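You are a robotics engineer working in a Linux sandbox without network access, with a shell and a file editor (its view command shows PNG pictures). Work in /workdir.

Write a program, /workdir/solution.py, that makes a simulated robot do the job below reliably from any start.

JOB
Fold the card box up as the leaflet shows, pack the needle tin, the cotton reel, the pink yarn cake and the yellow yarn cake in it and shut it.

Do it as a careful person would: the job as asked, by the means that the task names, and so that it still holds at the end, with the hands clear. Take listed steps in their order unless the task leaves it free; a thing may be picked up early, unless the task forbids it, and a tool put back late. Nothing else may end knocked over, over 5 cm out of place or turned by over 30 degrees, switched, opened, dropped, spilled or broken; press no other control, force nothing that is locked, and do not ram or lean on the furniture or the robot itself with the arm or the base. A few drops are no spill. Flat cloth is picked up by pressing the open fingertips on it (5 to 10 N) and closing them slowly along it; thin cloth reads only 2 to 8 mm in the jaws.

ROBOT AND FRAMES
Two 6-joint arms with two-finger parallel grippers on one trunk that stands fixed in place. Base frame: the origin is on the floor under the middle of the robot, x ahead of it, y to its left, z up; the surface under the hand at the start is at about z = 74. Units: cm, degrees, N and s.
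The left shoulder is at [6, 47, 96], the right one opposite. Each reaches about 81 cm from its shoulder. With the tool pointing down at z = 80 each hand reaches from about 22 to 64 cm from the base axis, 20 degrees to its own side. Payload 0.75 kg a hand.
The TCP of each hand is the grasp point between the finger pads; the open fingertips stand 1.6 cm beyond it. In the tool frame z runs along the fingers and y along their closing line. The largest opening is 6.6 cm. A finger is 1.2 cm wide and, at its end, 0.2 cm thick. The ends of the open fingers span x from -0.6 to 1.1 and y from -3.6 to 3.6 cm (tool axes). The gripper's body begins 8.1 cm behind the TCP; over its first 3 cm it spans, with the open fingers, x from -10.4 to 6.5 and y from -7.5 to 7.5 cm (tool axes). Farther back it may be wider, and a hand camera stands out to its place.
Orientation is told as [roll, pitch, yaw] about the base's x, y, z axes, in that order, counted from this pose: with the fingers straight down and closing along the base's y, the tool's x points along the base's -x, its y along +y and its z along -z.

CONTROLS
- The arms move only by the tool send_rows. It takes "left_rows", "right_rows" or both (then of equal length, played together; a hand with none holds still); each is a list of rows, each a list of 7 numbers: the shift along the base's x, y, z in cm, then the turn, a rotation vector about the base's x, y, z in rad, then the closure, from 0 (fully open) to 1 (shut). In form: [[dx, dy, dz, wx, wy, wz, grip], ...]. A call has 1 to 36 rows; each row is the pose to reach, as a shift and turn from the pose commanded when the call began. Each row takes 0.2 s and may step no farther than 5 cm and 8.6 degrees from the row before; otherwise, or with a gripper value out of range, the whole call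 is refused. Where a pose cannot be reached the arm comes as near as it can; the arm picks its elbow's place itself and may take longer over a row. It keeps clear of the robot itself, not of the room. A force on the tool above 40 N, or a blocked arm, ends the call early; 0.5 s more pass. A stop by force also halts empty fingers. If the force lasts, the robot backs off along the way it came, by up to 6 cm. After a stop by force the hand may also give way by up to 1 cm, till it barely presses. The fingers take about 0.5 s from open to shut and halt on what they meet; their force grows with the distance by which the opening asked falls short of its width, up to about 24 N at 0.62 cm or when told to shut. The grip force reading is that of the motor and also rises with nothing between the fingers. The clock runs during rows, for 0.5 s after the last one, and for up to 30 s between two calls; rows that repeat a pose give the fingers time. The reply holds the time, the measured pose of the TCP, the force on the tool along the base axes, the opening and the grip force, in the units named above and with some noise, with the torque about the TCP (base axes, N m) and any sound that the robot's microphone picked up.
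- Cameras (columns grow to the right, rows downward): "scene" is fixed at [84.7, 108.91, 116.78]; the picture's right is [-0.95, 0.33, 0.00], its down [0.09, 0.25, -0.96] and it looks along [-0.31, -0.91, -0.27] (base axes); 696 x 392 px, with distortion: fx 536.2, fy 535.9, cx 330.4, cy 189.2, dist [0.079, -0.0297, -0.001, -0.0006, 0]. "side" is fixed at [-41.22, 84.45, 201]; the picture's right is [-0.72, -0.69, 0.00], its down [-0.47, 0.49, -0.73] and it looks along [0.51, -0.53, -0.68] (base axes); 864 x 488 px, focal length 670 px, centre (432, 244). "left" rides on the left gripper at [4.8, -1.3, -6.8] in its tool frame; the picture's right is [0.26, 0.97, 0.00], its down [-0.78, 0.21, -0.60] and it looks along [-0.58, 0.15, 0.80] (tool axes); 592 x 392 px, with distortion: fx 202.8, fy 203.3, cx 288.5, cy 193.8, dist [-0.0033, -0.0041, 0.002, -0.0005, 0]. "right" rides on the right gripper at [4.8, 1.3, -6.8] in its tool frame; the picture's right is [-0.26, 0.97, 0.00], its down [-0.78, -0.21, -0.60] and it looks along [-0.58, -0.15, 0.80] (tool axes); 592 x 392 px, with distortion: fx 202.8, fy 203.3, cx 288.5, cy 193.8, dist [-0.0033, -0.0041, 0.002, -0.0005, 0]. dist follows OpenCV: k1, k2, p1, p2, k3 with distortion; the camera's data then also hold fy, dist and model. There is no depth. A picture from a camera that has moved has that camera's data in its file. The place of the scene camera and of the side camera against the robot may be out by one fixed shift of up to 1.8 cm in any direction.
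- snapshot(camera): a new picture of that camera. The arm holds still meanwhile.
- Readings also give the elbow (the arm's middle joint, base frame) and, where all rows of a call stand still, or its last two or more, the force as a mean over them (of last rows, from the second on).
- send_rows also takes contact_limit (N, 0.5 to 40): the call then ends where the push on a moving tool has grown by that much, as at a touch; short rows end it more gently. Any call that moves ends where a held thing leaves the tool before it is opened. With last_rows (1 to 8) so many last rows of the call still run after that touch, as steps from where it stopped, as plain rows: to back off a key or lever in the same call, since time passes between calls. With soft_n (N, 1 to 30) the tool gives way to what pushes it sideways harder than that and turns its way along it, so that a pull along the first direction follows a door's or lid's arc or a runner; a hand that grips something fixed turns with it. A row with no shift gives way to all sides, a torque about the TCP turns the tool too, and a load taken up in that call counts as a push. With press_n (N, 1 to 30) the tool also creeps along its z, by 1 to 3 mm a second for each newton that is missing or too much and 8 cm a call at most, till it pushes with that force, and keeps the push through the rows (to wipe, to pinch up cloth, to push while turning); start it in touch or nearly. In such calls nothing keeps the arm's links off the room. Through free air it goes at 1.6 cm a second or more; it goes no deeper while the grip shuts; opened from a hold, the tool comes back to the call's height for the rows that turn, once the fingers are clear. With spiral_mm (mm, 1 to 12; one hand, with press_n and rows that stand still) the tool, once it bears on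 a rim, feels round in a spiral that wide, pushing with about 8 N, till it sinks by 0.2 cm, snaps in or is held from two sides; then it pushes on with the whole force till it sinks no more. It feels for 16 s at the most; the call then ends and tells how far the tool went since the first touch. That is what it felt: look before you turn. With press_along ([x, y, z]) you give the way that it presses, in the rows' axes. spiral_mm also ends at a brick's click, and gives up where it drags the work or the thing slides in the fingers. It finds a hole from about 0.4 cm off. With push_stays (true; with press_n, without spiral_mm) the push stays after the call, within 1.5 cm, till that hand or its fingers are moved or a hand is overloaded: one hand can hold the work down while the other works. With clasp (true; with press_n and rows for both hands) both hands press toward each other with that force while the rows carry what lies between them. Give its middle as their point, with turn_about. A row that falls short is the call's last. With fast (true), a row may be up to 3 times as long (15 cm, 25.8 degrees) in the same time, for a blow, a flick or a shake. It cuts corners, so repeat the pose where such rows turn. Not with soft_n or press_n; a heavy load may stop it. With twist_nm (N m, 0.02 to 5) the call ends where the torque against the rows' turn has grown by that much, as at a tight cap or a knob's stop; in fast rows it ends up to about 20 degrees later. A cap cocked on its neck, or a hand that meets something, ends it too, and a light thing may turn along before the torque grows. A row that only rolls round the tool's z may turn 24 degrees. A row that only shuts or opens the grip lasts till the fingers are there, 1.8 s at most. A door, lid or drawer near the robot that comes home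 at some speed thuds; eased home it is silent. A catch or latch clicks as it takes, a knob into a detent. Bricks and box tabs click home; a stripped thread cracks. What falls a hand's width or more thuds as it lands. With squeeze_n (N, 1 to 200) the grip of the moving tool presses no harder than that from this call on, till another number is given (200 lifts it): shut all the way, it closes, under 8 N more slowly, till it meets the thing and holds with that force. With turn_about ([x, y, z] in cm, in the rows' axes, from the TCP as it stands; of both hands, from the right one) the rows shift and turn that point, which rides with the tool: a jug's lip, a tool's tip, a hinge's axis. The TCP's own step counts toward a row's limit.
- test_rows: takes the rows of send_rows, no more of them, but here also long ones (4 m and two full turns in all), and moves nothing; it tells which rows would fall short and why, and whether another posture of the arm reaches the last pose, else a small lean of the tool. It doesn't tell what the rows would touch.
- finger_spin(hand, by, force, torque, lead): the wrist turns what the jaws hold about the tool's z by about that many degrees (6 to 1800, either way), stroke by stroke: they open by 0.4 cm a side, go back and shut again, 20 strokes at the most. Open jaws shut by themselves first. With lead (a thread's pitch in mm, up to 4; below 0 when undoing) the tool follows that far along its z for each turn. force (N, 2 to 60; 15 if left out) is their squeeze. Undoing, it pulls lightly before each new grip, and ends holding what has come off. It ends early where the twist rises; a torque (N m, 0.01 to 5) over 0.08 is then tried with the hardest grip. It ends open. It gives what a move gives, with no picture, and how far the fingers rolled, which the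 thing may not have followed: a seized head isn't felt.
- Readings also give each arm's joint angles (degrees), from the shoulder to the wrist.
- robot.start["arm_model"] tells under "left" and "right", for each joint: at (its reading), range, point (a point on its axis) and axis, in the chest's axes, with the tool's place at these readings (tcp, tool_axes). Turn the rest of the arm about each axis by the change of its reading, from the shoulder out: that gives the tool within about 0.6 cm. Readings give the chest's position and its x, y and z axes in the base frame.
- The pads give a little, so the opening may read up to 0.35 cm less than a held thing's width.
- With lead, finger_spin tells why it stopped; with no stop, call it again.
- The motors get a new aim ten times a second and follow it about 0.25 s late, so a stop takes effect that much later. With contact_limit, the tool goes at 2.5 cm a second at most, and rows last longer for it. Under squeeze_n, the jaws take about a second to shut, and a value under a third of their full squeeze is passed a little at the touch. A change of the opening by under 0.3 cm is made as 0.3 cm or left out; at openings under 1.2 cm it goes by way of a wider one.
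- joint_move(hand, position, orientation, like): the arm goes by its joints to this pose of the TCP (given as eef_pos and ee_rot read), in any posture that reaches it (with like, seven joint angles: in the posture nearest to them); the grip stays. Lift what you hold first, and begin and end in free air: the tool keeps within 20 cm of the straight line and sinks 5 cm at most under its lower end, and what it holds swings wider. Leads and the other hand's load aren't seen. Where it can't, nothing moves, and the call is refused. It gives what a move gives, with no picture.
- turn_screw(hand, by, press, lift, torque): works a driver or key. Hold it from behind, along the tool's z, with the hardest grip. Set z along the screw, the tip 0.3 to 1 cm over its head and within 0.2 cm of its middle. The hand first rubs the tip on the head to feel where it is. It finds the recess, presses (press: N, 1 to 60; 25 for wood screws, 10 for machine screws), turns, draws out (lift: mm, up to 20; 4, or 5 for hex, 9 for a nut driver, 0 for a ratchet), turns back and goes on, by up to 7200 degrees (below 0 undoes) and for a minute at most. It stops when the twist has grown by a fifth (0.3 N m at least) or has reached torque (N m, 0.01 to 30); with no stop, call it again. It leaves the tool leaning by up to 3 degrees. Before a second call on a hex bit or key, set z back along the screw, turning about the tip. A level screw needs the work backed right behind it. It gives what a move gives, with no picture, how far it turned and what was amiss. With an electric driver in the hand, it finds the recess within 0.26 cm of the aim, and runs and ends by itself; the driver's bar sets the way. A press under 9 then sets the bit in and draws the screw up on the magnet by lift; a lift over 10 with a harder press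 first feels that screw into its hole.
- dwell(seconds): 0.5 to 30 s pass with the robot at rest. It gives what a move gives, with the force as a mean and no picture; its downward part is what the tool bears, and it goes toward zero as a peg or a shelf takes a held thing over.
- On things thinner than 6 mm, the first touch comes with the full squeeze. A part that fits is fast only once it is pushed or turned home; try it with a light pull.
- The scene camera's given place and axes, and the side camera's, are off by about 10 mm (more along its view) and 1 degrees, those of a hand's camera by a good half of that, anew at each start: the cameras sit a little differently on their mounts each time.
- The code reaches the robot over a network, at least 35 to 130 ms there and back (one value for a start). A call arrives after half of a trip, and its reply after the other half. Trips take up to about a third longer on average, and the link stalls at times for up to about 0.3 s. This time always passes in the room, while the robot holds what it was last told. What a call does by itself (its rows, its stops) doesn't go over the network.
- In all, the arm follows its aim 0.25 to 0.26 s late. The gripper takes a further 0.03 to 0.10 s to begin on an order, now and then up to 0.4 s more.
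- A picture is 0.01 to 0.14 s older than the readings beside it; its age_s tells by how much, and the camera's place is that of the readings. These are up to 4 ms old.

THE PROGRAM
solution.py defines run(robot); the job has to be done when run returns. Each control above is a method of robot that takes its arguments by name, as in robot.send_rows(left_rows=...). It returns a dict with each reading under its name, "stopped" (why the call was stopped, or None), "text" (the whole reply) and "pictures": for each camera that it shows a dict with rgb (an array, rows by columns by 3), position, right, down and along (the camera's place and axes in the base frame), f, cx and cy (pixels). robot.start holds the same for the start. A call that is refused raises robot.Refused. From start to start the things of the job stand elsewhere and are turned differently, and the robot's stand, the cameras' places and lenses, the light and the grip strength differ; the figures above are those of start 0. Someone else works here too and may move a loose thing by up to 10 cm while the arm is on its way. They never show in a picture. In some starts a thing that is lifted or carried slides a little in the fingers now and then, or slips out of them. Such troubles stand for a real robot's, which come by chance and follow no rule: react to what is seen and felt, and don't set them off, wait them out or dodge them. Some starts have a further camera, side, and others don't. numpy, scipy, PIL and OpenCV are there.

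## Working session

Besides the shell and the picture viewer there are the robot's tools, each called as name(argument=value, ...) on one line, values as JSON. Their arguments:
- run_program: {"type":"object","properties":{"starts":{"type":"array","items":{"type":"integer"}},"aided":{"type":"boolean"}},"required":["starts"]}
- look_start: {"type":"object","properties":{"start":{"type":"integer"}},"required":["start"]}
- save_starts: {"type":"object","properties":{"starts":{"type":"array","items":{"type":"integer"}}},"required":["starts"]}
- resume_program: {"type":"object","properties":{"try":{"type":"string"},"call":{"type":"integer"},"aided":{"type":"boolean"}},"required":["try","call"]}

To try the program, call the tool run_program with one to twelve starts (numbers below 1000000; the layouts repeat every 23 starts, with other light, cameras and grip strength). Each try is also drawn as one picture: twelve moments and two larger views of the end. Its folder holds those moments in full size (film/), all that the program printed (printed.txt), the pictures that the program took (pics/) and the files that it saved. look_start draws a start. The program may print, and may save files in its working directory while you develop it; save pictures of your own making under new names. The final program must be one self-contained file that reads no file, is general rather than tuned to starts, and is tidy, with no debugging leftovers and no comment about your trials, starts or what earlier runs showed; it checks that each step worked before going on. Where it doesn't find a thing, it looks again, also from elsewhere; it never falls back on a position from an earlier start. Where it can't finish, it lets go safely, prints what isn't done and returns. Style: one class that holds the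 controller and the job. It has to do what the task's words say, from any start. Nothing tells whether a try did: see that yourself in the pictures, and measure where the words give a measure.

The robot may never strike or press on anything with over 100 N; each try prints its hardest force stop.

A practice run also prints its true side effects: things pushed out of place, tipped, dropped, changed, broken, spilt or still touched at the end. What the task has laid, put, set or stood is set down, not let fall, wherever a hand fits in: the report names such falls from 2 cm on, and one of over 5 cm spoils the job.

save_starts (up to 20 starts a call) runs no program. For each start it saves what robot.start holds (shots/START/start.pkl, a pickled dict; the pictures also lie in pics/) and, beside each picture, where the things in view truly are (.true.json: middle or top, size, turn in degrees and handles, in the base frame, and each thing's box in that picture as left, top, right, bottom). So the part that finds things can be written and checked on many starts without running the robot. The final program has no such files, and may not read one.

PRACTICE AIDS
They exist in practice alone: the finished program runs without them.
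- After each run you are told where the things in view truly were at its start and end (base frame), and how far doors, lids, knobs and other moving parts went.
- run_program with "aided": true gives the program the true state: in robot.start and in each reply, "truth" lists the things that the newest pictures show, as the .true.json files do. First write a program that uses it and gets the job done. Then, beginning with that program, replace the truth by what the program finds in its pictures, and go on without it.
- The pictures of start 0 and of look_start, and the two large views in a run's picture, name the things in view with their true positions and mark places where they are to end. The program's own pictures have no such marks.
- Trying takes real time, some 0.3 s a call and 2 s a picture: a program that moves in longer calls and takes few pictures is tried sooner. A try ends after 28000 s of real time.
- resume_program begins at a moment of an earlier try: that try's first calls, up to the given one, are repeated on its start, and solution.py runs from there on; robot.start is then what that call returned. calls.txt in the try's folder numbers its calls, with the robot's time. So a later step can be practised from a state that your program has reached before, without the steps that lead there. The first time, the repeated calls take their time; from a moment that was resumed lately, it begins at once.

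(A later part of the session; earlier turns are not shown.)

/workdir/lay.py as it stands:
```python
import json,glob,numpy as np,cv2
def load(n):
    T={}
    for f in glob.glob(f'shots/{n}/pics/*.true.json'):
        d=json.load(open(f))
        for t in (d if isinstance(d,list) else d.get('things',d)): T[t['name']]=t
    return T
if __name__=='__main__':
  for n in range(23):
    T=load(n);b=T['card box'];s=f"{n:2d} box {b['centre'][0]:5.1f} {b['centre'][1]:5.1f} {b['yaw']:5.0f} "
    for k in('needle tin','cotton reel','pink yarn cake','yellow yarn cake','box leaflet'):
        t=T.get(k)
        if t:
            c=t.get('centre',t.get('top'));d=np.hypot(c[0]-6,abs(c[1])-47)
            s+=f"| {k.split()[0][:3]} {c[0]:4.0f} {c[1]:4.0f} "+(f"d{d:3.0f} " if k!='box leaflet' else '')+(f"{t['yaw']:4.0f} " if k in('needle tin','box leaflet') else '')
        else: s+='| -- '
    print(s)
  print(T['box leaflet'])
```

run_program(starts=[5,6,0], aided=true)

```text
start 5: the program ran to its end; ended at 293 s after 160 calls; force stops 0; side effects: none; picture: runs/079_start5/film.png
truly, at the start (base frame, cm): card box middle [39.2, -5.4, 74.1], turned 1.0 degrees; needle tin middle [43.2, -33.1, 74.9], turned -23.0 degrees; card box inside top [39.2, -5.3, 74.3], turned 1.0 degrees; cotton reel middle [59.0, -24.3, 75.1], turned -43.0 degrees; pink yarn cake middle [40.4, 35.3, 75.2], turned -104.0 degrees; yellow yarn cake middle [54.2, 32.4, 75.2], turned 89.0 degrees; card box front wall middle [39.4, -16.8, 74.1], turned to -0.0 degrees (shut 90.0, open 0.0); card box wall top middle [39.4, -19.8, 74.1], turned to -0.0 degrees (shut 90.0, open 0.0); card box inner wall middle [39.5, -22.7, 74.1], turned to -0.0 degrees (shut 90.0, open 0.0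); card box left front ear middle [28.6, -16.9, 74.1], turned to -0.0 degrees (shut 90.0, open 0.0); card box right front ear middle [50.2, -16.5, 74.1], turned to -0.0 degrees (shut 90.0, open 0.0); card box left side middle [28.4, -5.6, 74.1], turned to -0.0 degrees (shut 90.0, open 0.0); card box right side middle [50.0, -5.3, 74.1], turned to -0.0 degrees (shut 90.0, open 0.0); card box left lid wing middle [29.1, 16.9, 74.1], turned to 0.0 degrees (shut 90.0, open 0.0); card box lid middle [38.9, 16.7, 74.1], turned to 0.0 degrees (shut 90.0, open 0.0); card box left back ear middle [28.2, 5.6, 74.1], turned to 0.0 degrees (shut 90.0, open 0.0)
truly, at the end (base frame, cm): card box middle [38.5, -1.9, 74.2], turned -1.0 degrees; needle tin middle [43.6, -35.9, 74.9], turned -24.0 degrees; card box inside top [38.5, -1.7, 74.3], turned -1.0 degrees; cotton reel middle [59.0, -24.3, 75.1], turned -43.0 degrees; pink yarn cake middle [39.4, 42.3, 75.2], turned -104.0 degrees; yellow yarn cake middle [53.5, 42.3, 75.2], turned 90.0 degrees; card box left front ear middle [29.4, -13.0, 76.8], turned to -11.0 degrees (shut 90.0, open 0.0); card box wall top middle [38.3, -16.2, 74.2], turned to 0.3 degrees (shut 90.0, open 0.0); card box right front ear middle [47.2, -13.2, 76.8], turned to -12.0 degrees (shut 90.0, open 0.0); card box front wall middle [38.3, -13.2, 74.2], turned to 0.2 degrees (shut 90.0, open 0.0); card box inner wall middle [38.2, -19.2, 74.2], turned to -0.0 degrees (shut 90.0, open 0.0); card box lid flap middle [38.9, 30.6, 74.2], turned to 0.0 degrees (shut 90.0, open 0.0); card box lid middle [38.7, 20.2, 74.1], turned to 0.0 degrees (shut 90.0, open 0.0); card box left side middle [30.1, -1.8, 76.8], turned to 86.1 degrees (shut 90.0, open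 0.0); card box right side middle [46.8, -2.0, 76.8], turned to 86.8 degrees (shut 90.0, open 0.0); card box right lid wing middle [48.5, 20.4, 74.2], turned to 0.1 degrees (shut 90.0, open 0.0)
truly, parts that move: card box front wall turns from 90 (shut) to 0 (open) degrees: -0 at the start, -0 to 0.4 on the way, 0.2 at the end; card box wall top turns from 90 (shut) to 0 (open) degrees: -0 at the start, -0 to 0.4 on the way, 0.3 at the end; card box inner wall turns from 90 (shut) to 0 (open) degrees: -0 at the start, -0 to -0 on the way, -0 at the end; card box left front ear turns from 90 (shut) to 0 (open) degrees: -0 at the start, -25.8 to 0.2 on the way, -11 at the end; card box right front ear turns from 90 (shut) to 0 (open) degrees: -0 at the start, -28.8 to -0 on the way, -12 at the end; card box left side turns from 90 (shut) to 0 (open) degrees: -0 at the start, -0 to 145.5 on the way, 86.1 at the end; card box right side turns from 90 (shut) to 0 (open) degrees: -0 at the start, -0 to 147.1 on the way, 86.8 at the end; card box left lid wing turns from 90 (shut) to 0 (open) degrees: 0 at the start, 0 to 0 on the way, 0 at the end
enough
t=293 side+1=86.8 front ear+1=-12.0 back ear+1=-13.2 side-1=86.1 front ear-1=-11.0 back ear-1=-11.0

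start 6: the program ran to its end; ended at 569 s after 322 calls; force stops 0; side effects: none; picture: runs/079_start6/film.png
truly, at the start (base frame, cm): card box middle [44.0, -10.1, 74.1], turned 171.0 degrees; needle tin middle [58.7, -46.3, 74.9], turned -111.0 degrees; card box inside top [44.0, -10.2, 74.3], turned 171.0 degrees; cotton reel middle [24.2, -21.4, 75.1], turned 126.0 degrees; pink yarn cake middle [38.4, 36.7, 75.2], turned 55.0 degrees; yellow yarn cake middle [57.1, 36.7, 75.2], turned -28.0 degrees; card box back wall middle [42.2, -21.2, 74.1], turned to -0.0 degrees (shut 90.0, open 0.0); card box right back ear middle [31.6, -19.5, 74.1], turned to 0.0 degrees (shut 90.0, open 0.0); card box right side middle [33.3, -8.4, 74.1], turned to -0.0 degrees (shut 90.0, open 0.0); card box lid middle [40.5, -31.9, 74.1], turned to 0.0 degrees (shut 90.0, open 0.0); card box right lid wing middle [30.8, -30.7, 74.1], turned to 0.0 degrees (shut 90.0, open 0.0); card box left back ear middle [52.9, -22.9, 74.1], turned to 0.0 degrees (shut 90.0, open 0.0); card box left side middle [54.7, -11.7, 74.1], turned to -0.0 degrees (shut 90.0, open 0.0); card box left lid wing middle [50.1, -33.8, 74.1], turned to 0.0 degrees (shut 90.0, open 0.0); card box front wall middle [45.8, 1.1, 74.1], turned to -0.0 degrees (shut 90.0, open 0.0); card box right front ear middle [35.1, 2.7, 74.1], turned to -0.0 degrees (shut 90.0, open 0.0)
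truly, at the end (base frame, cm): card box middle [40.3, 1.9, 74.1], turned 172.0 degrees; needle tin middle [58.7, -46.3, 74.9], turned -111.0 degrees; card box inside top [40.3, 1.7, 74.3], turned 172.0 degrees; cotton reel middle [30.0, -48.2, 75.1], turned 126.0 degrees; pink yarn cake middle [38.4, 36.7, 75.2], turned 55.0 degrees; yellow yarn cake middle [57.1, 36.7, 75.2], turned -28.0 degrees; card box front wall middle [41.9, 13.1, 74.2], turned to 0.0 degrees (shut 90.0, open 0.0); card box wall top middle [42.3, 16.1, 74.2], turned to 0.0 degrees (shut 90.0, open 0.0); card box inner wall middle [42.7, 19.0, 74.2], turned to -0.0 degrees (shut 90.0, open 0.0); card box lid flap middle [35.8, -30.2, 74.2], turned to 0.1 degrees (shut 90.0, open 0.0); card box lid middle [37.3, -20.0, 74.1], turned to -0.0 degrees (shut 90.0, open 0.0); card box left front ear middle [52.6, 11.6, 74.2], turned to 0.0 degrees (shut 90.0, open 0.0); card box right front ear middle [31.2, 14.5, 74.2], turned to 0.0 degrees (shut 90.0, open 0.0); card box left lid wing middle [46.9, -21.7, 74.2], turned to 0.2 degrees (shut 90.0, open 0.0); card box right lid wing middle [27.5, -19.0, 74.2], turned to 0.2 degrees (shut 90.0, open 0.0); card box left side middle [51.0, 0.4, 74.2], turned to 0.0 degrees (shut 90.0, open 0.0)
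truly, parts that move: card box back wall turns from 90 (shut) to 0 (open) degrees: -0 at the start, -0 to -0 on the way, -0 at the end; card box right back ear turns from 90 (shut) to 0 (open) degrees: 0 at the start, 0 to 0 on the way, 0 at the end; card box right side turns from 90 (shut) to 0 (open) degrees: -0 at the start, -0 to -0 on the way, 0 at the end; card box lid turns from 90 (shut) to 0 (open) degrees: 0 at the start, 0 to 0 on the way, -0 at the end; card box right lid wing turns from 90 (shut) to 0 (open) degrees: 0 at the start, 0 to 0.2 on the way, 0.2 at the end; card box left back ear turns from 90 (shut) to 0 (open) degrees: 0 at the start, 0 to 0 on the way, 0 at the end; card box left side turns from 90 (shut) to 0 (open) degrees: -0 at the start, -0 to 0.1 on the way, 0 at the end; card box left lid wing turns from 90 (shut) to 0 (open) degrees: 0 at the start, 0 to 0.2 on the way, 0.2 at the end
[118] MISHAP until:745 | act:981 | bring_box:900 the box does not slide into place
[190] MISHAP until:745 | act:981 | bring_box:900 the box does not slide into place
[255] MISHAP until:745 | act:981 | bring_box:900 the box does not slide into place
[312] MISHAP until:745 | act:981 | bring_box:900 the box does not slide into place
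[318] MISHAP run:1406 | f:1503 | fold_side:985 | until:748 it did not work in several tries
Not done, as it did not work in several tries: fold up the far side, fold up the near side, fold in the ears, raise the front wall, lock the front wall, fold the back wall, fold the far wing, fold the near wing, fold the flap, pack the needle tin, pack the cotton reel, pack the pink yarn cake, pack the yellow yarn cake, shut the lid
t=569

start 0: the program ran to its end; ended at 641 s after 329 calls; force stops 1, the hardest at 40 N; side effects: none; picture: runs/079_start0/film.png
truly, at the start (base frame, cm): card box middle [43.7, -12.0, 74.1], turned 3.0 degrees; needle tin middle [60.7, -34.7, 74.9], turned 4.0 degrees; card box inside top [43.7, -11.8, 74.3], turned 3.0 degrees; cotton reel middle [46.2, -46.2, 75.1], turned 86.0 degrees; pink yarn cake middle [65.2, 21.0, 75.2], turned 3.0 degrees; yellow yarn cake middle [64.8, 30.6, 75.2], turned 90.0 degrees; card box front wall middle [44.4, -23.3, 74.1], turned to -0.0 degrees (shut 90.0, open 0.0); card box wall top middle [44.6, -26.3, 74.1], turned to -0.0 degrees (shut 90.0, open 0.0); card box left front ear middle [33.6, -23.9, 74.1], turned to -0.0 degrees (shut 90.0, open 0.0); card box inner wall middle [44.7, -29.2, 74.1], turned to -0.0 degrees (shut 90.0, open 0.0); card box left lid wing middle [32.6, 9.9, 74.1], turned to 0.0 degrees (shut 90.0, open 0.0); card box left side middle [32.9, -12.6, 74.1], turned to -0.0 degrees (shut 90.0, open 0.0); card box left back ear middle [32.3, -1.4, 74.1], turned to 0.0 degrees (shut 90.0, open 0.0); card box lid middle [42.4, 10.1, 74.1], turned to 0.0 degrees (shut 90.0, open 0.0); card box right front ear middle [55.2, -22.6, 74.1], turned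 to -0.0 degrees (shut 90.0, open 0.0); card box back wall middle [43.1, -0.7, 74.1], turned to -0.0 degrees (shut 90.0, open 0.0)
truly, at the end (base frame, cm): card box middle [36.8, -2.1, 74.1], turned 1.0 degrees; needle tin middle [60.7, -34.7, 74.9], turned 4.0 degrees; card box inside top [36.8, -1.9, 74.3], turned 1.0 degrees; cotton reel middle [46.2, -46.2, 75.1], turned 86.0 degrees; pink yarn cake middle [65.2, 21.0, 75.2], turned 3.0 degrees; yellow yarn cake middle [64.8, 30.6, 75.2], turned 90.0 degrees; card box right front ear middle [46.0, -13.1, 76.7], turned to -14.5 degrees (shut 90.0, open 0.0); card box front wall middle [37.0, -13.4, 74.2], turned to 0.1 degrees (shut 90.0, open 0.0); card box wall top middle [37.1, -16.4, 74.2], turned to 0.0 degrees (shut 90.0, open 0.0); card box inner wall middle [37.1, -19.4, 74.2], turned to -0.1 degrees (shut 90.0, open 0.0); card box lid flap middle [36.1, 30.4, 74.2], turned to 0.0 degrees (shut 90.0, open 0.0); card box left front ear middle [27.0, -13.6, 76.0], turned to 0.3 degrees (shut 90.0, open 0.0); card box lid middle [36.3, 20.0, 74.1], turned to -0.0 degrees (shut 90.0, open 0.0); card box right side middle [45.1, -1.9, 76.8], turned to 86.3 degrees (shut 90.0, open 0.0); card box right lid wing middle [46.1, 20.6, 74.2], turned to 0.1 degrees (shut 90.0, open 0.0); card box left side middle [26.7, -2.3, 76.0], turned to 44.7 degrees (shut 90.0, open 0.0)
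truly, parts that move: card box front wall turns from 90 (shut) to 0 (open) degrees: -0 at the start, -0 to 0.6 on the way, 0.1 at the end; card box wall top turns from 90 (shut) to 0 (open) degrees: -0 at the start, -0 to 0.4 on the way, 0 at the end; card box left front ear turns from 90 (shut) to 0 (open) degrees: -0 at the start, -0 to 0.4 on the way, 0.3 at the end; card box inner wall turns from 90 (shut) to 0 (open) degrees: -0 at the start, -0.1 to -0 on the way, -0.1 at the end; card box left lid wing turns from 90 (shut) to 0 (open) degrees: 0 at the start, 0 to 0.1 on the way, 0.1 at the end; card box left side turns from 90 (shut) to 0 (open) degrees: -0 at the start, -0 to 82.7 on the way, 44.7 at the end; card box left back ear turns from 90 (shut) to 0 (open) degrees: 0 at the start, 0 to 0.5 on the way, 0.3 at the end; card box lid turns from 90 (shut) to 0 (open) degrees: 0 at the start, 0 to 0.1 on the way, -0 at the end
[90] MISHAP until:745 | act:981 | bring_box:900 the box does not slide into place
[199] MISHAP until:745 | act:981 | bring_box:900 the box does not slide into place
[239] MISHAP until:745 | act:983 | fold_flank:949 | lift:933 | go:926 | move:292 | play:334 a move was stopped
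[283] MISHAP until:745 | act:983 | fold_flank:949 | lift:941 the edge slips off the fingertip
[318] MISHAP until:745 | act:983 | fold_flank:949 | lift:941 the edge slips off the fingertip
[325] MISHAP run:1406 | f:1503 | fold_side:985 | until:748 it did not work in several tries
Not done, as it did not work in several tries: fold up the near side, fold in the ears, raise the front wall, lock the front wall, fold the back wall, fold the far wing, fold the near wing, fold the flap, pack the needle tin, pack the cotton reel, pack the pink yarn cake, pack the yellow yarn cake, shut the lid
t=641 side+1=86.3 front ear+1=-14.5 back ear+1=-14.7 side-1=44.7
```

```bash
cd /workdir && for r in 5 6 0; do echo == $r; grep -E "CAL|BLANK|LOOK|THING|DONE|MISHAP" runs/079_start$r/log.txt | cut -c1-330 | head -42; done
```

```text
== 5
[38 56s] CAL 0.20 fits [('l', 208), ('r', 144), ('l', 61), ('l', 254), ('l', 131), ('l', 180), ('l', 116), ('l', 136), ('l', 81), ('l', 37), ('r', 52), ('r', 227), ('r', 148), ('r', 182), ('r', 116), ('r', 129), ('r', 115), ('r', 67)]
[38 56s] CAL 0.20 fits [('l', 208), ('r', 144), ('l', 62), ('l', 254), ('l', 131), ('l', 180), ('l', 118), ('l', 136), ('l', 81), ('l', 37), ('r', 54), ('r', 227), ('r', 148), ('r', 182), ('r', 116), ('r', 128), ('r', 114), ('r', 67)]
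[38 56s] CAL 0.20 fits [('l', 208), ('r', 144), ('l', 62), ('l', 254), ('l', 131), ('l', 180), ('l', 118), ('l', 136), ('l', 81), ('l', 37), ('r', 54), ('r', 227), ('r', 148), ('r', 182), ('r', 116), ('r', 128), ('r', 114), ('r', 67)]
[38 56s] BLANK True 1 box [39.53 -5.63 73.72] err [ 0.33 -0.23] yaw 0.8 err -0.2 {'left': array([ 0.24,  0.23, -0.11, -0.12, -1.23, -3.44]), 'right': array([ 0.05,  0.31, -0.06, -0.91, -0.74,  0.23])} {'left': array([-0.05, -0.02, -0.11, -0.19,  0.18,  0.2 ]), 'right': array([ 0.69,  0.17, -0.08, -0.07, -0.16, -0.56])} edge 17.0
[38 56s] DONE 0 find the blank box [39.53 -5.63 73.72] err [ 0.33 -0.23] yaw 0.8 err -0.2 
[38 56s] THING needle tin [(array([ 43.7, -33.5, 155.9]), np.float64(0.93))] ([43.2, -33.1, 74.9], -23.0)
[38 56s] THING needle tin [(array([ 43.5, -33.2, 157.5]), np.float64(0.69))] ([43.2, -33.1, 74.9], -23.0)
[38 56s] THING needle tin [(array([ 43.6, -33.3, 157.7]), np.float64(0.86))] ([43.2, -33.1, 74.9], -23.0)
[38 56s] THING needle tin [(array([ 43.4, -33.4, 156.8]), np.float64(0.47))] ([43.2, -33.1, 74.9], -23.0)
[38 56s] THING needle tin [(array([ 43.6, -33.4, 156.9]), np.float64(0.71))] ([43.2, -33.1, 74.9], -23.0)
[38 56s] THING needle tin [(array([ 43.6, -33.3, 158. ]), np.float64(0.68))] ([43.2, -33.1, 74.9], -23.0)
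[38 56s] THING needle tin [(array([ 43.5, -33.4, 157.5]), np.float64(0.71))] ([43.2, -33.1, 74.9], -23.0)
[38 56s] THING cotton reel [(array([ 59.2, -24.5, 156.9]), np.float64(0.49)), (array([ 58.9, -24.4, -19.8]), np.float64(0.95))] ([59.0, -24.3, 75.1], -43.0)
[38 56s] THING cotton reel [(array([ 59.2, -24.3,  90.9]), np.float64(0.86))] ([59.0, -24.3, 75.1], -43.0)
[38 56s] THING cotton reel [(array([ 59.3, -24.7, 150.4]), np.float64(0.61)), (array([ 59.1, -24.4, 132. ]), np.float64(1.13))] ([59.0, -24.3, 75.1], -43.0)
[38 56s] THING cotton reel [(array([ 59.4, -24.5,  15.8]), np.float64(0.45)), (array([ 59.2, -24.5,  98.9]), np.float64(0.61))] ([59.0, -24.3, 75.1], -43.0)
[38 56s] THING cotton reel [(array([ 59.3, -24.5, 141.5]), np.float64(0.4)), (array([ 59.1, -24.5,  46.8]), np.float64(0.58))] ([59.0, -24.3, 75.1], -43.0)
[38 56s] THING cotton reel [(array([ 59.2, -24.6, 143.8]), np.float64(0.62)), (array([ 59. , -24.4,  19. ]), np.float64(1.28))] ([59.0, -24.3, 75.1], -43.0)
[38 56s] THING cotton reel [(array([ 59.3, -24.6,  24. ]), np.float64(0.53)), (array([ 59. , -24.7,   7.4]), np.float64(1.07))] ([59.0, -24.3, 75.1], -43.0)
[38 56s] THING pink yarn cake [(array([40.8, 35.2, 49.5]), np.float64(0.59))] ([40.4, 35.3, 75.2], -104.0)
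[38 56s] THING pink yarn cake [(array([40.7, 35.2, 90.1]), np.float64(0.56))] ([40.4, 35.3, 75.2], -104.0)
[38 56s] THING pink yarn cake [(array([40.8, 35.2, 59.3]), np.float64(0.54))] ([40.4, 35.3, 75.2], -104.0)
[38 56s] THING pink yarn cake [(array([ 40.9,  35.2, 174.3]), np.float64(0.45))] ([40.4, 35.3, 75.2], -104.0)
[38 56s] THING pink yarn cake [(array([40.8, 35.5, 62.1]), np.float64(1.21))] ([40.4, 35.3, 75.2], -104.0)
[38 56s] THING pink yarn cake [(array([40.8, 35.2, 39.4]), np.float64(0.73))] ([40.4, 35.3, 75.2], -104.0)
[38 56s] THING yellow yarn cake [(array([54.5, 32.6, 47.5]), np.float64(1.07))] ([54.2, 32.4, 75.2], 89.0)
[38 56s] THING yellow yarn cake [(array([ 54.5,  32.3, 135.4]), np.float64(0.98))] ([54.2, 32.4, 75.2], 89.0)
[38 56s] THING yellow yarn cake [(array([54.6, 32.3,  5.9]), np.float64(0.59))] ([54.2, 32.4, 75.2], 89.0)
[38 56s] THING yellow yarn cake [(array([54.6, 32.3, 74.9]), np.float64(0.85))] ([54.2, 32.4, 75.2], 89.0)
[38 56s] THING yellow yarn cake [(array([ 54.6,  32.2, -22. ]), np.float64(0.85))] ([54.2, 32.4, 75.2], 89.0)
[38 56s] THING yellow yarn cake [(array([ 54.7,  32.2, 134.4]), np.float64(1.11))] ([54.2, 32.4, 75.2], 89.0)
[38 56s] DONE 1 find the things box [39.53 -5.63 73.72] err [ 0.33 -0.23] yaw 0.8 err -0.2 
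[41 64s] THING needle tin [(array([ 43.5, -33.3, 157.2]), np.float64(0.4))] ([43.2, -33.1, 74.9], -23.0)
[52 79s] THING pink yarn cake [(array([ 40.8,  35.2, 134.1]), np.float64(0.41))] ([40.4, 35.3, 75.2], -104.0)
[63 94s] THING yellow yarn cake [(array([54.6, 32.3, 68.6]), np.float64(0.28))] ([54.2, 32.4, 75.2], 89.0)
[73 114s] DONE 2 clear the work area box [39.53 -5.63 73.72] err [ 0.33 -0.23] yaw 0.8 err -0.2 
[75 116s] LOOK ok=True share 0.99 n=149 sig [0.03 0.04 0.09] box [39.54 -5.63 73.72] err [ 0.34 -0.23] yaw 0.6 err -0.4 side+1 0±1.2/-0.0
[82 130s] LOOK ok=True share 1.00 n=155 sig [0.03 0.03 0.08] box [38.33 -2.91 73.72] err [ 0.43 -0.21] yaw -2.1 err -0.1 side+1 -0±1.2/0.0
[106 184s] LOOK ok=True share 0.97 n=159 sig [0.03 0.03 0.09] box [38.1  -2.21 73.72] err [ 0.4  -0.21] yaw -3.8 err 0.2 side+1 87±0.6/87.5
[106 184s] DONE 3 fold up the far side box [38.1  -2.21 73.72] err [ 0.4  -0.21] yaw -3.8 err 0.2 side+1=87.5 front ear+1=-12.0 back ear+1=-13.2
[108 185s] LOOK ok=True share 0.98 n=171 sig [0.03 0.03 0.08] box [38.14 -2.26 73.72] err [ 0.44 -0.26] yaw -3.8 err 0.2 side-1 0±1.4/0.1
[115 199s] LOOK ok=True share 0.98 n=163 sig [0.03 0.03 0.09] box [37.43 -1.97 73.72] err [ 0.43 -0.17] yaw -4.0 err -0.0 side-1 0±1.4/0.1
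== 6
[38 57s] CAL 0.29 fits [('l', 164), ('r', 217), ('l', 40), ('l', 232), ('l', 171), ('l', 135), ('l', 189), ('l', 101), ('l', 52), ('l', 40), ('r', 109), ('r', 179), ('r', 130), ('r', 217), ('r', 118), ('r', 183), ('r', 222), ('r', 137)]
[38 57s] CAL 0.29 fits [('l', 164), ('r', 217), ('l', 39), ('l', 232), ('l', 171), ('l', 134), ('l', 189), ('l', 101), ('l', 53), ('l', 41), ('r', 109), ('r', 178), ('r', 129), ('r', 217), ('r', 118), ('r', 183), ('r', 222), ('r', 137)]
[38 57s] CAL 0.29 fits [('l', 164), ('r', 217), ('l', 39), ('l', 232), ('l', 171), ('l', 134), ('l', 188), ('l', 101), ('l', 53), ('l', 41), ('r', 109), ('r', 178), ('r', 129), ('r', 217), ('r', 118), ('r', 183), ('r', 222), ('r', 137)]
[38 57s] BLANK True -1 box [ 43.99 -10.06  73.83] err [-0.01  0.04] yaw 170.9 err -0.1 {'left': array([-0.52,  0.01, -0.25,  1.46,  0.72, -1.  ]), 'right': array([-0.91, -0.25,  0.47,  2.29, -0.42, -3.29])} {'left': array([ 0.89,  0.24, -1.12, -0.19,  0.25, -0.57]), 'right': array([-0.27,  0.08,  0.24,  0.23,  0.27, -0.02])} edg
[38 57s] DONE 0 find the blank box [ 43.99 -10.06  73.83] err [-0.01  0.04] yaw 170.9 err -0.1 
[38 57s] THING needle tin [(array([ 58.8, -46.1,  62.6]), np.float64(1.25))] ([58.7, -46.3, 74.9], -111.0)
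[38 57s] THING needle tin [(array([ 58.5, -46.4,  69.9]), np.float64(0.79))] ([58.7, -46.3, 74.9], -111.0)
[38 57s] THING needle tin [(array([ 58.5, -46.3,  70.9]), np.float64(1.07))] ([58.7, -46.3, 74.9], -111.0)
[38 57s] THING cotton reel [(array([ 24.2, -21.3,  75. ]), np.float64(0.73))] ([24.2, -21.4, 75.1], 126.0)
[38 57s] THING cotton reel [(array([ 24.2, -21.3, 135.1]), np.float64(0.34))] ([24.2, -21.4, 75.1], 126.0)
[38 57s] THING cotton reel [(array([ 24.2, -21.3,  89.9]), np.float64(0.41)), (array([ 24.3, -21.1, 148.2]), np.float64(0.6))] ([24.2, -21.4, 75.1], 126.0)
[38 57s] THING pink yarn cake [(array([38.4, 36.9, 69.5]), np.float64(0.64))] ([38.4, 36.7, 75.2], 55.0)
[38 57s] THING pink yarn cake [(array([ 38.4,  36.7, 104.8]), np.float64(0.52))] ([38.4, 36.7, 75.2], 55.0)
[38 57s] THING pink yarn cake [(array([38.4, 36.9, 90.7]), np.float64(0.51))] ([38.4, 36.7, 75.2], 55.0)
[38 57s] THING pink yarn cake [(array([38.4, 36.8, 56.5]), np.float64(0.56))] ([38.4, 36.7, 75.2], 55.0)
[38 57s] THING pink yarn cake [(array([ 38.4,  36.7, 150.1]), np.float64(0.48))] ([38.4, 36.7, 75.2], 55.0)
[38 57s] THING pink yarn cake [(array([ 38.6,  36.8, 164.4]), np.float64(1.47))] ([38.4, 36.7, 75.2], 55.0)
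[38 57s] THING pink yarn cake [(array([ 38.5,  36.7, 125.9]), np.float64(0.75))] ([38.4, 36.7, 75.2], 55.0)
[38 57s] THING yellow yarn cake [(array([ 57.1,  36.6, 140.6]), np.float64(0.61))] ([57.1, 36.7, 75.2], -28.0)
[38 57s] THING yellow yarn cake [(array([57.2, 36.7,  8.8]), np.float64(0.49))] ([57.1, 36.7, 75.2], -28.0)
[38 57s] THING yellow yarn cake [(array([57.3, 37. , 37.3]), np.float64(0.68))] ([57.1, 36.7, 75.2], -28.0)
[38 57s] THING yellow yarn cake [(array([57.2, 36.7, 45.6]), np.float64(0.98))] ([57.1, 36.7, 75.2], -28.0)
[38 57s] THING yellow yarn cake [(array([ 57.2,  36.6, 232.6]), np.float64(0.93))] ([57.1, 36.7, 75.2], -28.0)
[38 57s] DONE 1 find the things box [ 43.99 -10.06  73.83] err [-0.01  0.04] yaw 170.9 err -0.1 
[41 65s] THING cotton reel [(array([ 24.2, -21.3, 184.9]), np.float64(0.42))] ([24.2, -21.4, 75.1], 126.0)
[51 86s] DONE 2 clear the work area box [ 43.99 -10.06  73.83] err [-0.01  0.04] yaw 170.9 err -0.1 
[53 87s] LOOK ok=True share 0.97 n=163 sig [0.03 0.03 0.09] box [ 44.03 -10.13  73.83] err [ 0.03 -0.03] yaw 171.1 err 0.1 side+1 1±1.1/-0.0
[61 106s] LOOK ok=True share 0.97 n=189 sig [0.03 0.03 0.09] box [43.37 -3.62 73.83] err [ 0.07 -0.02] yaw 166.8 err -0.2 side+1 1±1.3/0.1
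[63 108s] LOOK ok=True share 0.97 n=176 sig [0.03 0.02 0.08] box [43.41 -3.67 73.83] err [ 0.11 -0.07] yaw 166.9 err -0.1 side+1 1±1.4/0.1
[72 126s] LOOK ok=False share 0.53 n=91 sig [0.23 0.07 0.56] box [37.7   2.3  73.83] err [-5.4  2.6] yaw 180.0 err 15.0 side+1 23±8.9/0.1
[72 126s] LOOK ok=True share 0.97 n=182 sig [0.03 0.03 0.09] box [43.17 -0.28 73.83] err [0.07 0.02] yaw 165.0 err 0.0 side+1 1±1.5/0.1
[74 128s] LOOK ok=True share 0.97 n=175 sig [0.03 0.02 0.08] box [43.08 -0.29 73.83] err [-0.02  0.01] yaw 165.1 err 0.1 side+1 1±1.5/0.1
[83 146s] LOOK ok=False share 0.28 n=48 sig [0.08 0.06 0.19] box [37.7   2.3  73.83] err [-5.2  0.9] yaw 180.0 err 16.0 side+1 30±10.0/0.1
[83 146s] LOOK ok=True share 0.97 n=173 sig [0.03 0.02 0.08] box [42.96  1.36 73.83] err [ 0.06 -0.04] yaw 164.4 err 0.4 side+1 1±1.4/0.1
[85 148s] LOOK ok=True share 0.97 n=179 sig [0.03 0.02 0.08] box [42.84  1.35 73.83] err [-0.06 -0.05] yaw 164.4 err 0.4 side+1 0±1.4/0.1
[94 166s] LOOK ok=False share 0.28 n=46 sig [0.07 0.06 0.18] box [37.7   2.3  73.83] err [-4.9  0.2] yaw 180.0 err 15.0 side+1 30±10.0/0.1
[94 166s] LOOK ok=True share 0.98 n=173 sig [0.03 0.02 0.08] box [42.62  2.1  73.83] err [0.02 0.  ] yaw 164.6 err -0.4 side+1 1±1.4/0.1
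[96 168s] LOOK ok=True share 0.98 n=179 sig [0.03 0.02 0.08] box [42.57  2.05 73.83] err [-0.03 -0.05] yaw 164.7 err -0.3 side+1 1±1.4/0.1
[105 186s] LOOK ok=False share 0.25 n=42 sig [0.08 0.06 0.2 ] box [37.7   2.3  73.83] err [-4.6  0.7] yaw 180.0 err 15.0 side+1 30±10.0/0.1
[105 186s] LOOK ok=True share 0.98 n=170 sig [0.03 0.02 0.08] box [42.35  1.59 73.82] err [ 0.05 -0.01] yaw 164.7 err -0.3 side+1 1±1.3/0.1
[107 188s] LOOK ok=True share 0.97 n=175 sig [0.03 0.02 0.08] box [42.27  1.51 73.82] err [-0.03 -0.09] yaw 164.8 err -0.2 side+1 1±1.4/0.1
[116 207s] LOOK ok=True share 0.65 n=112 sig [0.22 0.09 0.52] box [41.89  2.37 73.82] err [-0.71  0.57] yaw 167.5 err 2.5 side+1 11±6.5/0.1
== 0
[38 59s] CAL 0.27 fits [('l', 180), ('r', 126), ('l', 46), ('l', 259), ('l', 172), ('l', 157), ('l', 172), ('l', 126), ('l', 95), ('l', 38), ('r', 78), ('r', 243), ('r', 160), ('r', 196), ('r', 161), ('r', 157), ('r', 155), ('r', 58)]
[38 59s] CAL 0.27 fits [('l', 180), ('r', 125), ('l', 47), ('l', 259), ('l', 172), ('l', 157), ('l', 172), ('l', 126), ('l', 95), ('l', 38), ('r', 78), ('r', 243), ('r', 160), ('r', 196), ('r', 161), ('r', 159), ('r', 155), ('r', 58)]
[38 59s] CAL 0.27 fits [('l', 181), ('r', 124), ('l', 47), ('l', 259), ('l', 174), ('l', 157), ('l', 172), ('l', 126), ('l', 95), ('l', 38), ('r', 78), ('r', 243), ('r', 160), ('r', 196), ('r', 161), ('r', 159), ('r', 155), ('r', 58)]
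[38 59s] BLANK True 1 box [ 43.51 -12.42  73.78] err [-0.19 -0.42] yaw 3.0 err 0.0 {'left': array([-0.23,  0.1 , -0.21,  1.99, -0.09, -0.57]), 'right': array([ 0.75,  0.21,  0.24, -3.06,  0.12, -1.6 ])} {'left': array([-0.04,  0.51,  0.13,  0.06, -0.36, -0.46]), 'right': array([ 0.36,  0.38,  0.16, -0.13, -0.27, -0.53])} edge 28
[38 59s] DONE 0 find the blank box [ 43.51 -12.42  73.78] err [-0.19 -0.42] yaw 3.0 err 0.0 
[38 59s] THING needle tin [(array([ 60.2, -35.3,   4.9]), np.float64(0.81))] ([60.7, -34.7, 74.9], 4.0)
[38 59s] THING needle tin [(array([ 60.2, -35.3,   2.1]), np.float64(0.8))] ([60.7, -34.7, 74.9], 4.0)
[38 59s] THING needle tin [(array([ 60.2, -35.2,   4.6]), np.float64(0.88))] ([60.7, -34.7, 74.9], 4.0)
[38 59s] THING needle tin [(array([ 60.4, -35.3, 183.5]), np.float64(1.17))] ([60.7, -34.7, 74.9], 4.0)
[38 59s] THING needle tin [(array([ 60.3, -35.2,   4.6]), np.float64(1.27))] ([60.7, -34.7, 74.9], 4.0)
[38 59s] THING needle tin [(array([ 60.3, -35.3,   5.7]), np.float64(0.83))] ([60.7, -34.7, 74.9], 4.0)
[38 59s] THING needle tin [(array([ 60. , -35.3,   1.5]), np.float64(1.22))] ([60.7, -34.7, 74.9], 4.0)
[38 59s] THING cotton reel [(array([ 45.8, -46.6, 117.3]), np.float64(0.45)), (array([ 45.7, -46.5,   1.8]), np.float64(0.68))] ([46.2, -46.2, 75.1], 86.0)
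[38 59s] THING cotton reel [(array([ 45.8, -46.4, 114.3]), np.float64(0.69))] ([46.2, -46.2, 75.1], 86.0)
[38 59s] THING cotton reel [(array([ 45.8, -46.7, 119.2]), np.float64(0.37)), (array([ 45.8, -46.6,  39.8]), np.float64(0.44))] ([46.2, -46.2, 75.1], 86.0)
[38 59s] THING cotton reel [(array([ 45.6, -46.7, 165.6]), np.float64(0.43)), (array([ 45.5, -46.6,  22.5]), np.float64(0.64))] ([46.2, -46.2, 75.1], 86.0)
[38 59s] THING pink yarn cake [(array([65.4, 20.4, 15. ]), np.float64(0.66))] ([65.2, 21.0, 75.2], 3.0)
[38 59s] THING pink yarn cake [(array([ 65.3,  20.4, 159.1]), np.float64(0.52))] ([65.2, 21.0, 75.2], 3.0)
[38 59s] THING pink yarn cake [(array([65.4, 20.6, 29. ]), np.float64(0.46))] ([65.2, 21.0, 75.2], 3.0)
[38 59s] THING pink yarn cake [(array([65.5, 20.6, 42.2]), np.float64(0.66))] ([65.2, 21.0, 75.2], 3.0)
[38 59s] THING pink yarn cake [(array([ 65.4,  20.3, 178.8]), np.float64(0.62))] ([65.2, 21.0, 75.2], 3.0)
[38 59s] THING pink yarn cake [(array([65.2, 20.2, 79. ]), np.float64(0.88))] ([65.2, 21.0, 75.2], 3.0)
[38 59s] THING pink yarn cake [(array([65.1, 20.3, 82.5]), np.float64(0.73))] ([65.2, 21.0, 75.2], 3.0)
[38 59s] THING pink yarn cake [(array([65.1, 20.3, 33.5]), np.float64(0.69))] ([65.2, 21.0, 75.2], 3.0)
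[38 59s] THING yellow yarn cake [(array([65. , 30.2,  3.7]), np.float64(1.17))] ([64.8, 30.6, 75.2], 90.0)
[38 59s] THING yellow yarn cake [(array([ 64.9,  30. , 157.6]), np.float64(0.6))] ([64.8, 30.6, 75.2], 90.0)
[38 59s] THING yellow yarn cake [(array([ 65. ,  30.1, -17.5]), np.float64(0.66))] ([64.8, 30.6, 75.2], 90.0)
[38 59s] THING yellow yarn cake [(array([65.1, 30.2, 67.3]), np.float64(0.66))] ([64.8, 30.6, 75.2], 90.0)
[38 59s] THING yellow yarn cake [(array([65.1, 30.1, 86.2]), np.float64(1.15))] ([64.8, 30.6, 75.2], 90.0)
[38 59s] THING yellow yarn cake [(array([ 65.1,  30. , -28.8]), np.float64(0.9)), (array([33.2, 65.4, 71.4]), np.float64(1.29))] ([64.8, 30.6, 75.2], 90.0)
[38 59s] THING yellow yarn cake [(array([ 65.4,  29.8, 204.7]), np.float64(0.87))] ([64.8, 30.6, 75.2], 90.0)
[38 59s] THING yellow yarn cake [(array([64.8, 29.7, 84.3]), np.float64(1.4))] ([64.8, 30.6, 75.2], 90.0)
[38 59s] THING yellow yarn cake [(array([ 64.9,  30.1, -10.5]), np.float64(0.93))] ([64.8, 30.6, 75.2], 90.0)
[38 59s] DONE 1 find the things box [ 43.51 -12.42  73.78] err [-0.19 -0.42] yaw 3.0 err 0.0 
[40 70s] DONE 2 clear the work area box [ 43.51 -12.42  73.78] err [-0.19 -0.42] yaw 3.0 err 0.0 
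[42 72s] LOOK ok=True share 0.97 n=163 sig [0.03 0.03 0.08] box [ 43.55 -12.42  73.78] err [-0.15 -0.42] yaw 3.0 err 0.0 side+1 -1±1.1/-0.0
[50 90s] LOOK ok=True share 0.94 n=133 sig [0.03 0.08 0.09] box [39.76 -4.2  73.78] err [-0.04 -0.3 ] yaw -5.3 err -0.3 side+1 0±1.2/0.1
[59 107s] LOOK ok=True share 0.93 n=150 sig [0.03 0.03 0.09] box [39.08 -2.48 73.78] err [-0.12 -0.38] yaw -6.6 err -0.6 side+1 0±1.3/0.1
[67 123s] LOOK ok=True share 0.96 n=162 sig [0.03 0.02 0.09] box [38.64 -1.57 73.78] err [-0.06 -0.37] yaw -6.7 err -0.7 side+1 1±1.3/0.1
[75 139s] LOOK ok=True share 0.94 n=145 sig [0.03 0.03 0.09] box [39.07 -2.77 73.78] err [-0.13 -0.37] yaw -5.1 err -0.1 side+1 -0±1.2/0.1
[83 156s] LOOK ok=True share 0.96 n=153 sig [0.03 0.02 0.09] box [38.4  -1.97 73.78] err [-0.1  -0.47] yaw -5.8 err -0.8 side+1 -0±1.2/0.1
[90 170s] LOOK ok=True share 0.96 n=140 sig [0.03 0.03 0.09] box [38.94 -2.6  73.78] err [ 0.04 -0.4 ] yaw -4.9 err -0.9 side+1 0±1.2/0.1
```

```bash
cd /workdir && grep -E "bring_box|LOOK" runs/079_start6/log.txt | cut -c1-200 | head -30;  grep -E "bring_box|LOOK" runs/079_start0/log.txt | cut -c1-200 | head -24
```

```text
[53 87s] LOOK ok=True share 0.97 n=163 sig [0.03 0.03 0.09] box [ 44.03 -10.13  73.83] err [ 0.03 -0.03] yaw 171.1 err 0.1 side+1 1±1.1/-0.0
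[56 95s] press:372<bring_box:892  R[-0.2 18.1  0.3] d[-0.2  0.1 -0.2] F[-2.  3.  6.] o4.39    
[57 99s] bring_box:895<act:981  R[-6.6  5.7  0.4] d[-1.2 -0.7 -0.1] F[-3.  7.  4.] o4.42    
[58 100s] bring_box:896<act:981  R[-5.5  6.3  8.5] d[-0.1 -0.2  0. ] F[-1.  0. -5.] o4.39    
[61 106s] LOOK ok=True share 0.97 n=189 sig [0.03 0.03 0.09] box [43.37 -3.62 73.83] err [ 0.07 -0.02] yaw 166.8 err -0.2 side+1 1±1.3/0.1
[63 108s] LOOK ok=True share 0.97 n=176 sig [0.03 0.02 0.08] box [43.41 -3.67 73.83] err [ 0.11 -0.07] yaw 166.9 err -0.1 side+1 1±1.4/0.1
[66 116s] press:372<bring_box:892  R[-0.2 18.1  0.4] d[-0.2  0.1 -0.1] F[-1.  2.  6.] o4.46    
[67 118s] bring_box:895<act:981  R[-3.9 12.4  0.4] d[-1.1 -0.6 -0.1] F[-4. 10.  5.] o4.46    
[68 120s] bring_box:896<act:981  R[-3.1 12.7  8.7] d[-0.2 -0.3  0.2] F[-0. -0. -5.] o4.44    
[72 126s] LOOK ok=False share 0.53 n=91 sig [0.23 0.07 0.56] box [37.7   2.3  73.83] err [-5.4  2.6] yaw 180.0 err 15.0 side+1 23±8.9/0.1
[72 126s] LOOK ok=True share 0.97 n=182 sig [0.03 0.03 0.09] box [43.17 -0.28 73.83] err [0.07 0.02] yaw 165.0 err 0.0 side+1 1±1.5/0.1
[74 128s] LOOK ok=True share 0.97 n=175 sig [0.03 0.02 0.08] box [43.08 -0.29 73.83] err [-0.02  0.01] yaw 165.1 err 0.1 side+1 1±1.5/0.1
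[77 136s] press:372<bring_box:892  R[-0.1 18.   0.4] d[-0.1  0.  -0.1] F[-2.  3.  6.] o4.51    
[78 138s] bring_box:895<act:981  R[-2.5 15.7  0.4] d[-1.2 -0.6 -0.1] F[-3. 10.  6.] o4.54    
[79 140s] bring_box:896<act:981  R[-1.5 16.1  8.5] d[-0.3 -0.2  0. ] F[-1.  0. -6.] o4.51    
[83 146s] LOOK ok=False share 0.28 n=48 sig [0.08 0.06 0.19] box [37.7   2.3  73.83] err [-5.2  0.9] yaw 180.0 err 16.0 side+1 30±10.0/0.1
[83 146s] LOOK ok=True share 0.97 n=173 sig [0.03 0.02 0.08] box [42.96  1.36 73.83] err [ 0.06 -0.04] yaw 164.4 err 0.4 side+1 1±1.4/0.1
[85 148s] LOOK ok=True share 0.97 n=179 sig [0.03 0.02 0.08] box [42.84  1.35 73.83] err [-0.06 -0.05] yaw 164.4 err 0.4 side+1 0±1.4/0.1
[88 156s] press:372<bring_box:892  R[-0.1 18.1  0.4] d[-0.1  0.1 -0.1] F[-1.  5.  6.] o4.58    
[89 158s] bring_box:895<act:981  R[-1.7 17.4  0.4] d[-1.3 -0.4 -0.1] F[-1.  7.  8.] o4.63    
[90 160s] bring_box:896<act:981  R[-0.7 17.6  8.6] d[-0.3 -0.2  0.1] F[-1. -0. -5.] o4.58    
[94 166s] LOOK ok=False share 0.28 n=46 sig [0.07 0.06 0.18] box [37.7   2.3  73.83] err [-4.9  0.2] yaw 180.0 err 15.0 side+1 30±10.0/0.1
[94 166s] LOOK ok=True share 0.98 n=173 sig [0.03 0.02 0.08] box [42.62  2.1  73.83] err [0.02 0.  ] yaw 164.6 err -0.4 side+1 1±1.4/0.1
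[96 168s] LOOK ok=True share 0.98 n=179 sig [0.03 0.02 0.08] box [42.57  2.05 73.83] err [-0.03 -0.05] yaw 164.7 err -0.3 side+1 1±1.4/0.1
[99 176s] press:372<bring_box:892  R[-0.  18.1  0.3] d[-0.   0.1 -0.2] F[-1.  4.  7.] o4.44    
[100 178s] bring_box:895<act:981  R[ 0.5 18.9  0.4] d[ 0.5  0.5 -0.1] F[ 4. -9.  1.] o4.46    
[101 180s] bring_box:896<act:981  R[ 0.3 18.6  8.6] d[0.3 0.2 0.1] F[ 0. -0. -6.] o4.44    
[105 186s] LOOK ok=False share 0.25 n=42 sig [0.08 0.06 0.2 ] box [37.7   2.3  73.83] err [-4.6  0.7] yaw 180.0 err 15.0 side+1 30±10.0/0.1
[105 186s] LOOK ok=True share 0.98 n=170 sig [0.03 0.02 0.08] box [42.35  1.59 73.82] err [ 0.05 -0.01] yaw 164.7 err -0.3 side+1 1±1.3/0.1
[107 188s] LOOK ok=True share 0.97 n=175 sig [0.03 0.02 0.08] box [42.27  1.51 73.82] err [-0.03 -0.09] yaw 164.8 err -0.2 side+1 1±1.4/0.1
[42 72s] LOOK ok=True share 0.97 n=163 sig [0.03 0.03 0.08] box [ 43.55 -12.42  73.78] err [-0.15 -0.42] yaw 3.0 err 0.0 side+1 -1±1.1/-0.0
[44 78s] press:372<bring_box:892  R[ -0.2 -11.1   0.3] d[-0.2 -0.1 -0.2] F[-5. -2.  6.] o4.41    
[45 82s] bring_box:895<act:981  R[-7.1  0.4  0.5] d[-1.2  1.  -0. ] F[-2. -5.  7.] o4.44    
[46 84s] bring_box:896<act:981  R[-6.1 -0.3  8.5] d[-0.2  0.3 -0. ] F[ 1.  0. -5.] o4.4    
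[50 90s] LOOK ok=True share 0.94 n=133 sig [0.03 0.08 0.09] box [39.76 -4.2  73.78] err [-0.04 -0.3 ] yaw -5.3 err -0.3 side+1 0±1.2/0.1
[53 98s] press:372<bring_box:892  R[ -0.2 -11.1   0.4] d[-0.2 -0.1 -0.1] F[-5. -4.  8.] o4.49    
[54 99s] bring_box:895<act:981  R[-2.3 -8.5  0.5] d[-1.1  0.8 -0. ] F[ -4. -11.   8.] o4.55    
[55 101s] bring_box:896<act:981  R[-1.5 -8.9  8.5] d[-0.3  0.3 -0. ] F[-1.  0. -6.] o4.5    
[59 107s] LOOK ok=True share 0.93 n=150 sig [0.03 0.03 0.09] box [39.08 -2.48 73.78] err [-0.12 -0.38] yaw -6.6 err -0.6 side+1 0±1.3/0.1
[62 114s] press:372<bring_box:892  R[ -0.1 -11.1   0.4] d[-0.1 -0.1 -0.1] F[-0. -0.  7.] o4.62    
[63 116s] bring_box:895<act:981  R[ -1.4 -10.2   0.4] d[-1.3  0.7 -0.1] F[-1. -6.  7.] o4.42    
[64 118s] bring_box:896<act:981  R[ -0.4 -10.7   8.6] d[-0.3  0.3  0.1] F[-0.  1. -6.] o4.38    
[67 123s] LOOK ok=True share 0.96 n=162 sig [0.03 0.02 0.09] box [38.64 -1.57 73.78] err [-0.06 -0.37] yaw -6.7 err -0.7 side+1 1±1.3/0.1
[69 130s] press:372<bring_box:892  R[  0.  -11.1   0.4] d[ 0.  -0.1 -0.1] F[-3. -5.  8.] o4.39    
[70 131s] bring_box:895<act:981  R[  1.5 -12.6   0.5] d[ 1.1 -0.8 -0. ] F[ 2.  7. -0.] o4.41    
[71 133s] bring_box:896<act:981  R[  0.8 -11.9   8.4] d[ 0.4 -0.2 -0.1] F[ 2.  0. -6.] o4.38    
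[75 139s] LOOK ok=True share 0.94 n=145 sig [0.03 0.03 0.09] box [39.07 -2.77 73.78] err [-0.13 -0.37] yaw -5.1 err -0.1 side+1 -0±1.2/0.1
[77 146s] press:372<bring_box:892  R[ -0.  -11.    0.4] d[-0.  -0.  -0.1] F[-1. -0.  7.] o4.38    
[78 147s] bring_box:895<act:981  R[-1.5 -9.9  0.5] d[-1.1  0.7 -0. ] F[-3. -9.  7.] o4.42    
[79 149s] bring_box:896<act:981  R[ -0.8 -10.5   8.6] d[-0.4  0.1  0.1] F[-0.  0. -6.] o4.38    
[83 156s] LOOK ok=True share 0.96 n=153 sig [0.03 0.02 0.09] box [38.4  -1.97 73.78] err [-0.1  -0.47] yaw -5.8 err -0.8 side+1 -0±1.2/0.1
[85 161s] press:372<bring_box:892  R[  0.  -11.1   0.4] d[ 0.  -0.1 -0.1] F[-4. -6.  8.] o4.46    
[86 163s] bring_box:895<act:981  R[  1.2 -11.8   0.5] d[ 0.7 -0.5 -0. ] F[-5.  0.  7.] o4.53    
[87 165s] bring_box:896<act:981  R[  0.8 -11.6   8.6] d[ 0.4 -0.2  0.1] F[ 1. -0. -5.] o4.48    
```

```bash
cd /workdir && python3 lay.py | cut -c1-220
```

```text
 0 box  43.7 -12.0     3 | nee   61  -35 d 56    4 | cot   46  -46 d 40 | pin   65   21 d 65 | yel   65   31 d 61 | -- 
 1 box  37.2 -12.1   -26 | nee   63  -45 d 57   88 | cot   30  -53 d 24 | pin   29   36 d 26 | yel   49   31 d 46 | -- 
 2 box  33.6  -9.8   -33 | nee   42  -38 d 37  164 | cot   43  -31 d 41 | pin   25   36 d 22 | yel   59   35 d 54 | -- 
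 3 box  35.4 -10.5   -29 | nee   54  -44 d 48  -45 | cot   24  -45 d 18 | pin   62   30 d 59 | yel   33   36 d 29 | -- 
 4 box  46.9 -14.5     6 | nee   46  -46 d 40   17 | cot   29  -47 d 23 | pin   39   31 d 37 | yel   64   23 d 63 | -- 
 5 box  39.2  -5.4     1 | nee   43  -33 d 40  -23 | cot   59  -24 d 58 | pin   40   35 d 36 | yel   54   32 d 50 | -- 
 6 box  44.0 -10.1   171 | nee   59  -46 d 53 -111 | cot   24  -21 d 31 | pin   38   37 d 34 | yel   57   37 d 52 | -- 
 7 box  44.6   0.3   165 | nee   41  -40 d 36  -38 | cot   62  -49 d 56 | pin   56   38 d 51 | yel   36   40 d 31 | -- 
 8 box  37.1  -7.4     3 | nee   38  -38 d 34 -144 | cot   27  -43 d 21 | pin   35   34 d 32 | yel   40   48 d 34 | -- 
 9 box  34.3  -6.3   -36 | nee   36  -35 d 32  119 | cot   58  -22 d 58 | pin   43   34 d 39 | yel   42   56 d 37 | -- 
10 box  39.5  -4.7    26 | nee   34  -44 d 29   -5 | cot   31  -26 d 32 | pin   32   38 d 28 | yel   48   39 d 43 | -- 
11 box  34.2   4.4    11 | nee   36  -35 d 32  -16 | cot   37  -21 d 40 | pin   29   50 d 23 | yel   48   32 d 44 | -- 
12 box  41.5  -0.7    23 | nee   43  -35 d 38   62 | cot   51  -46 d 45 | pin   49   34 d 45 | yel   65   24 d 63 | -- 
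13 box  48.0  -6.8     9 | nee   55  -49 d 49  -87 | cot   46  -50 d 40 | pin   52   33 d 48 | yel   41   46 d 35 | -- 
14 box  42.7  -5.1    28 | nee   59  -45 d 53  -73 | cot   49  -44 d 43 | pin   38   33 d 35 | yel   50   27 d 49 | -- 
15 box  42.5 -13.3     9 | nee   46  -49 d 40  -98 | cot   60  -27 d 57 | pin   36   38 d 31 | yel   59   33 d 55 | -- 
16 box  34.5  -7.6     6 | nee   31  -47 d 25  -91 | cot   52  -47 d 46 | pin   38   38 d 33 | yel   56   29 d 53 | -- 
17 box  42.6 -10.6     5 | nee   47  -40 d 41  160 | cot   73  -43 d 68 | pin   68   30 d 64 | yel   52   33 d 49 | -- 
18 box  34.1  -6.0     7 | nee   43  -38 d 38  -24 | cot   58  -34 d 54 | pin   54   37 d 49 | yel   28   37 d 25 | -- 
19 box  47.6  -6.5    23 | nee   36  -37 d 31   43 | cot   44  -55 d 39 | pin   36   34 d 32 | yel   44   31 d 41 | -- 
20 box  44.6  -5.7    30 | nee   38  -53 d 33  -40 | cot   34  -27 d 34 | pin   41   30 d 39 | yel   54   30 d 51 | -- 
21 box  32.4  -4.6    13 | nee   48  -36 d 44  121 | cot   33  -36 d 29 | pin   40   50 d 35 | yel   36   33 d 33 | -- 
22 box  37.8  -3.7     6 | nee   52  -32 d 48   37 | cot   25  -33 d 24 | pin   54   34 d 50 | yel   46   42 d 40 | -- Traceback (most recent call last):
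  File "/workdir/lay.py", line 18, in <module>
    print(T['box leaflet'])
          ~^^^^^^^^^^^^^^^
KeyError: 'box leaflet'
```

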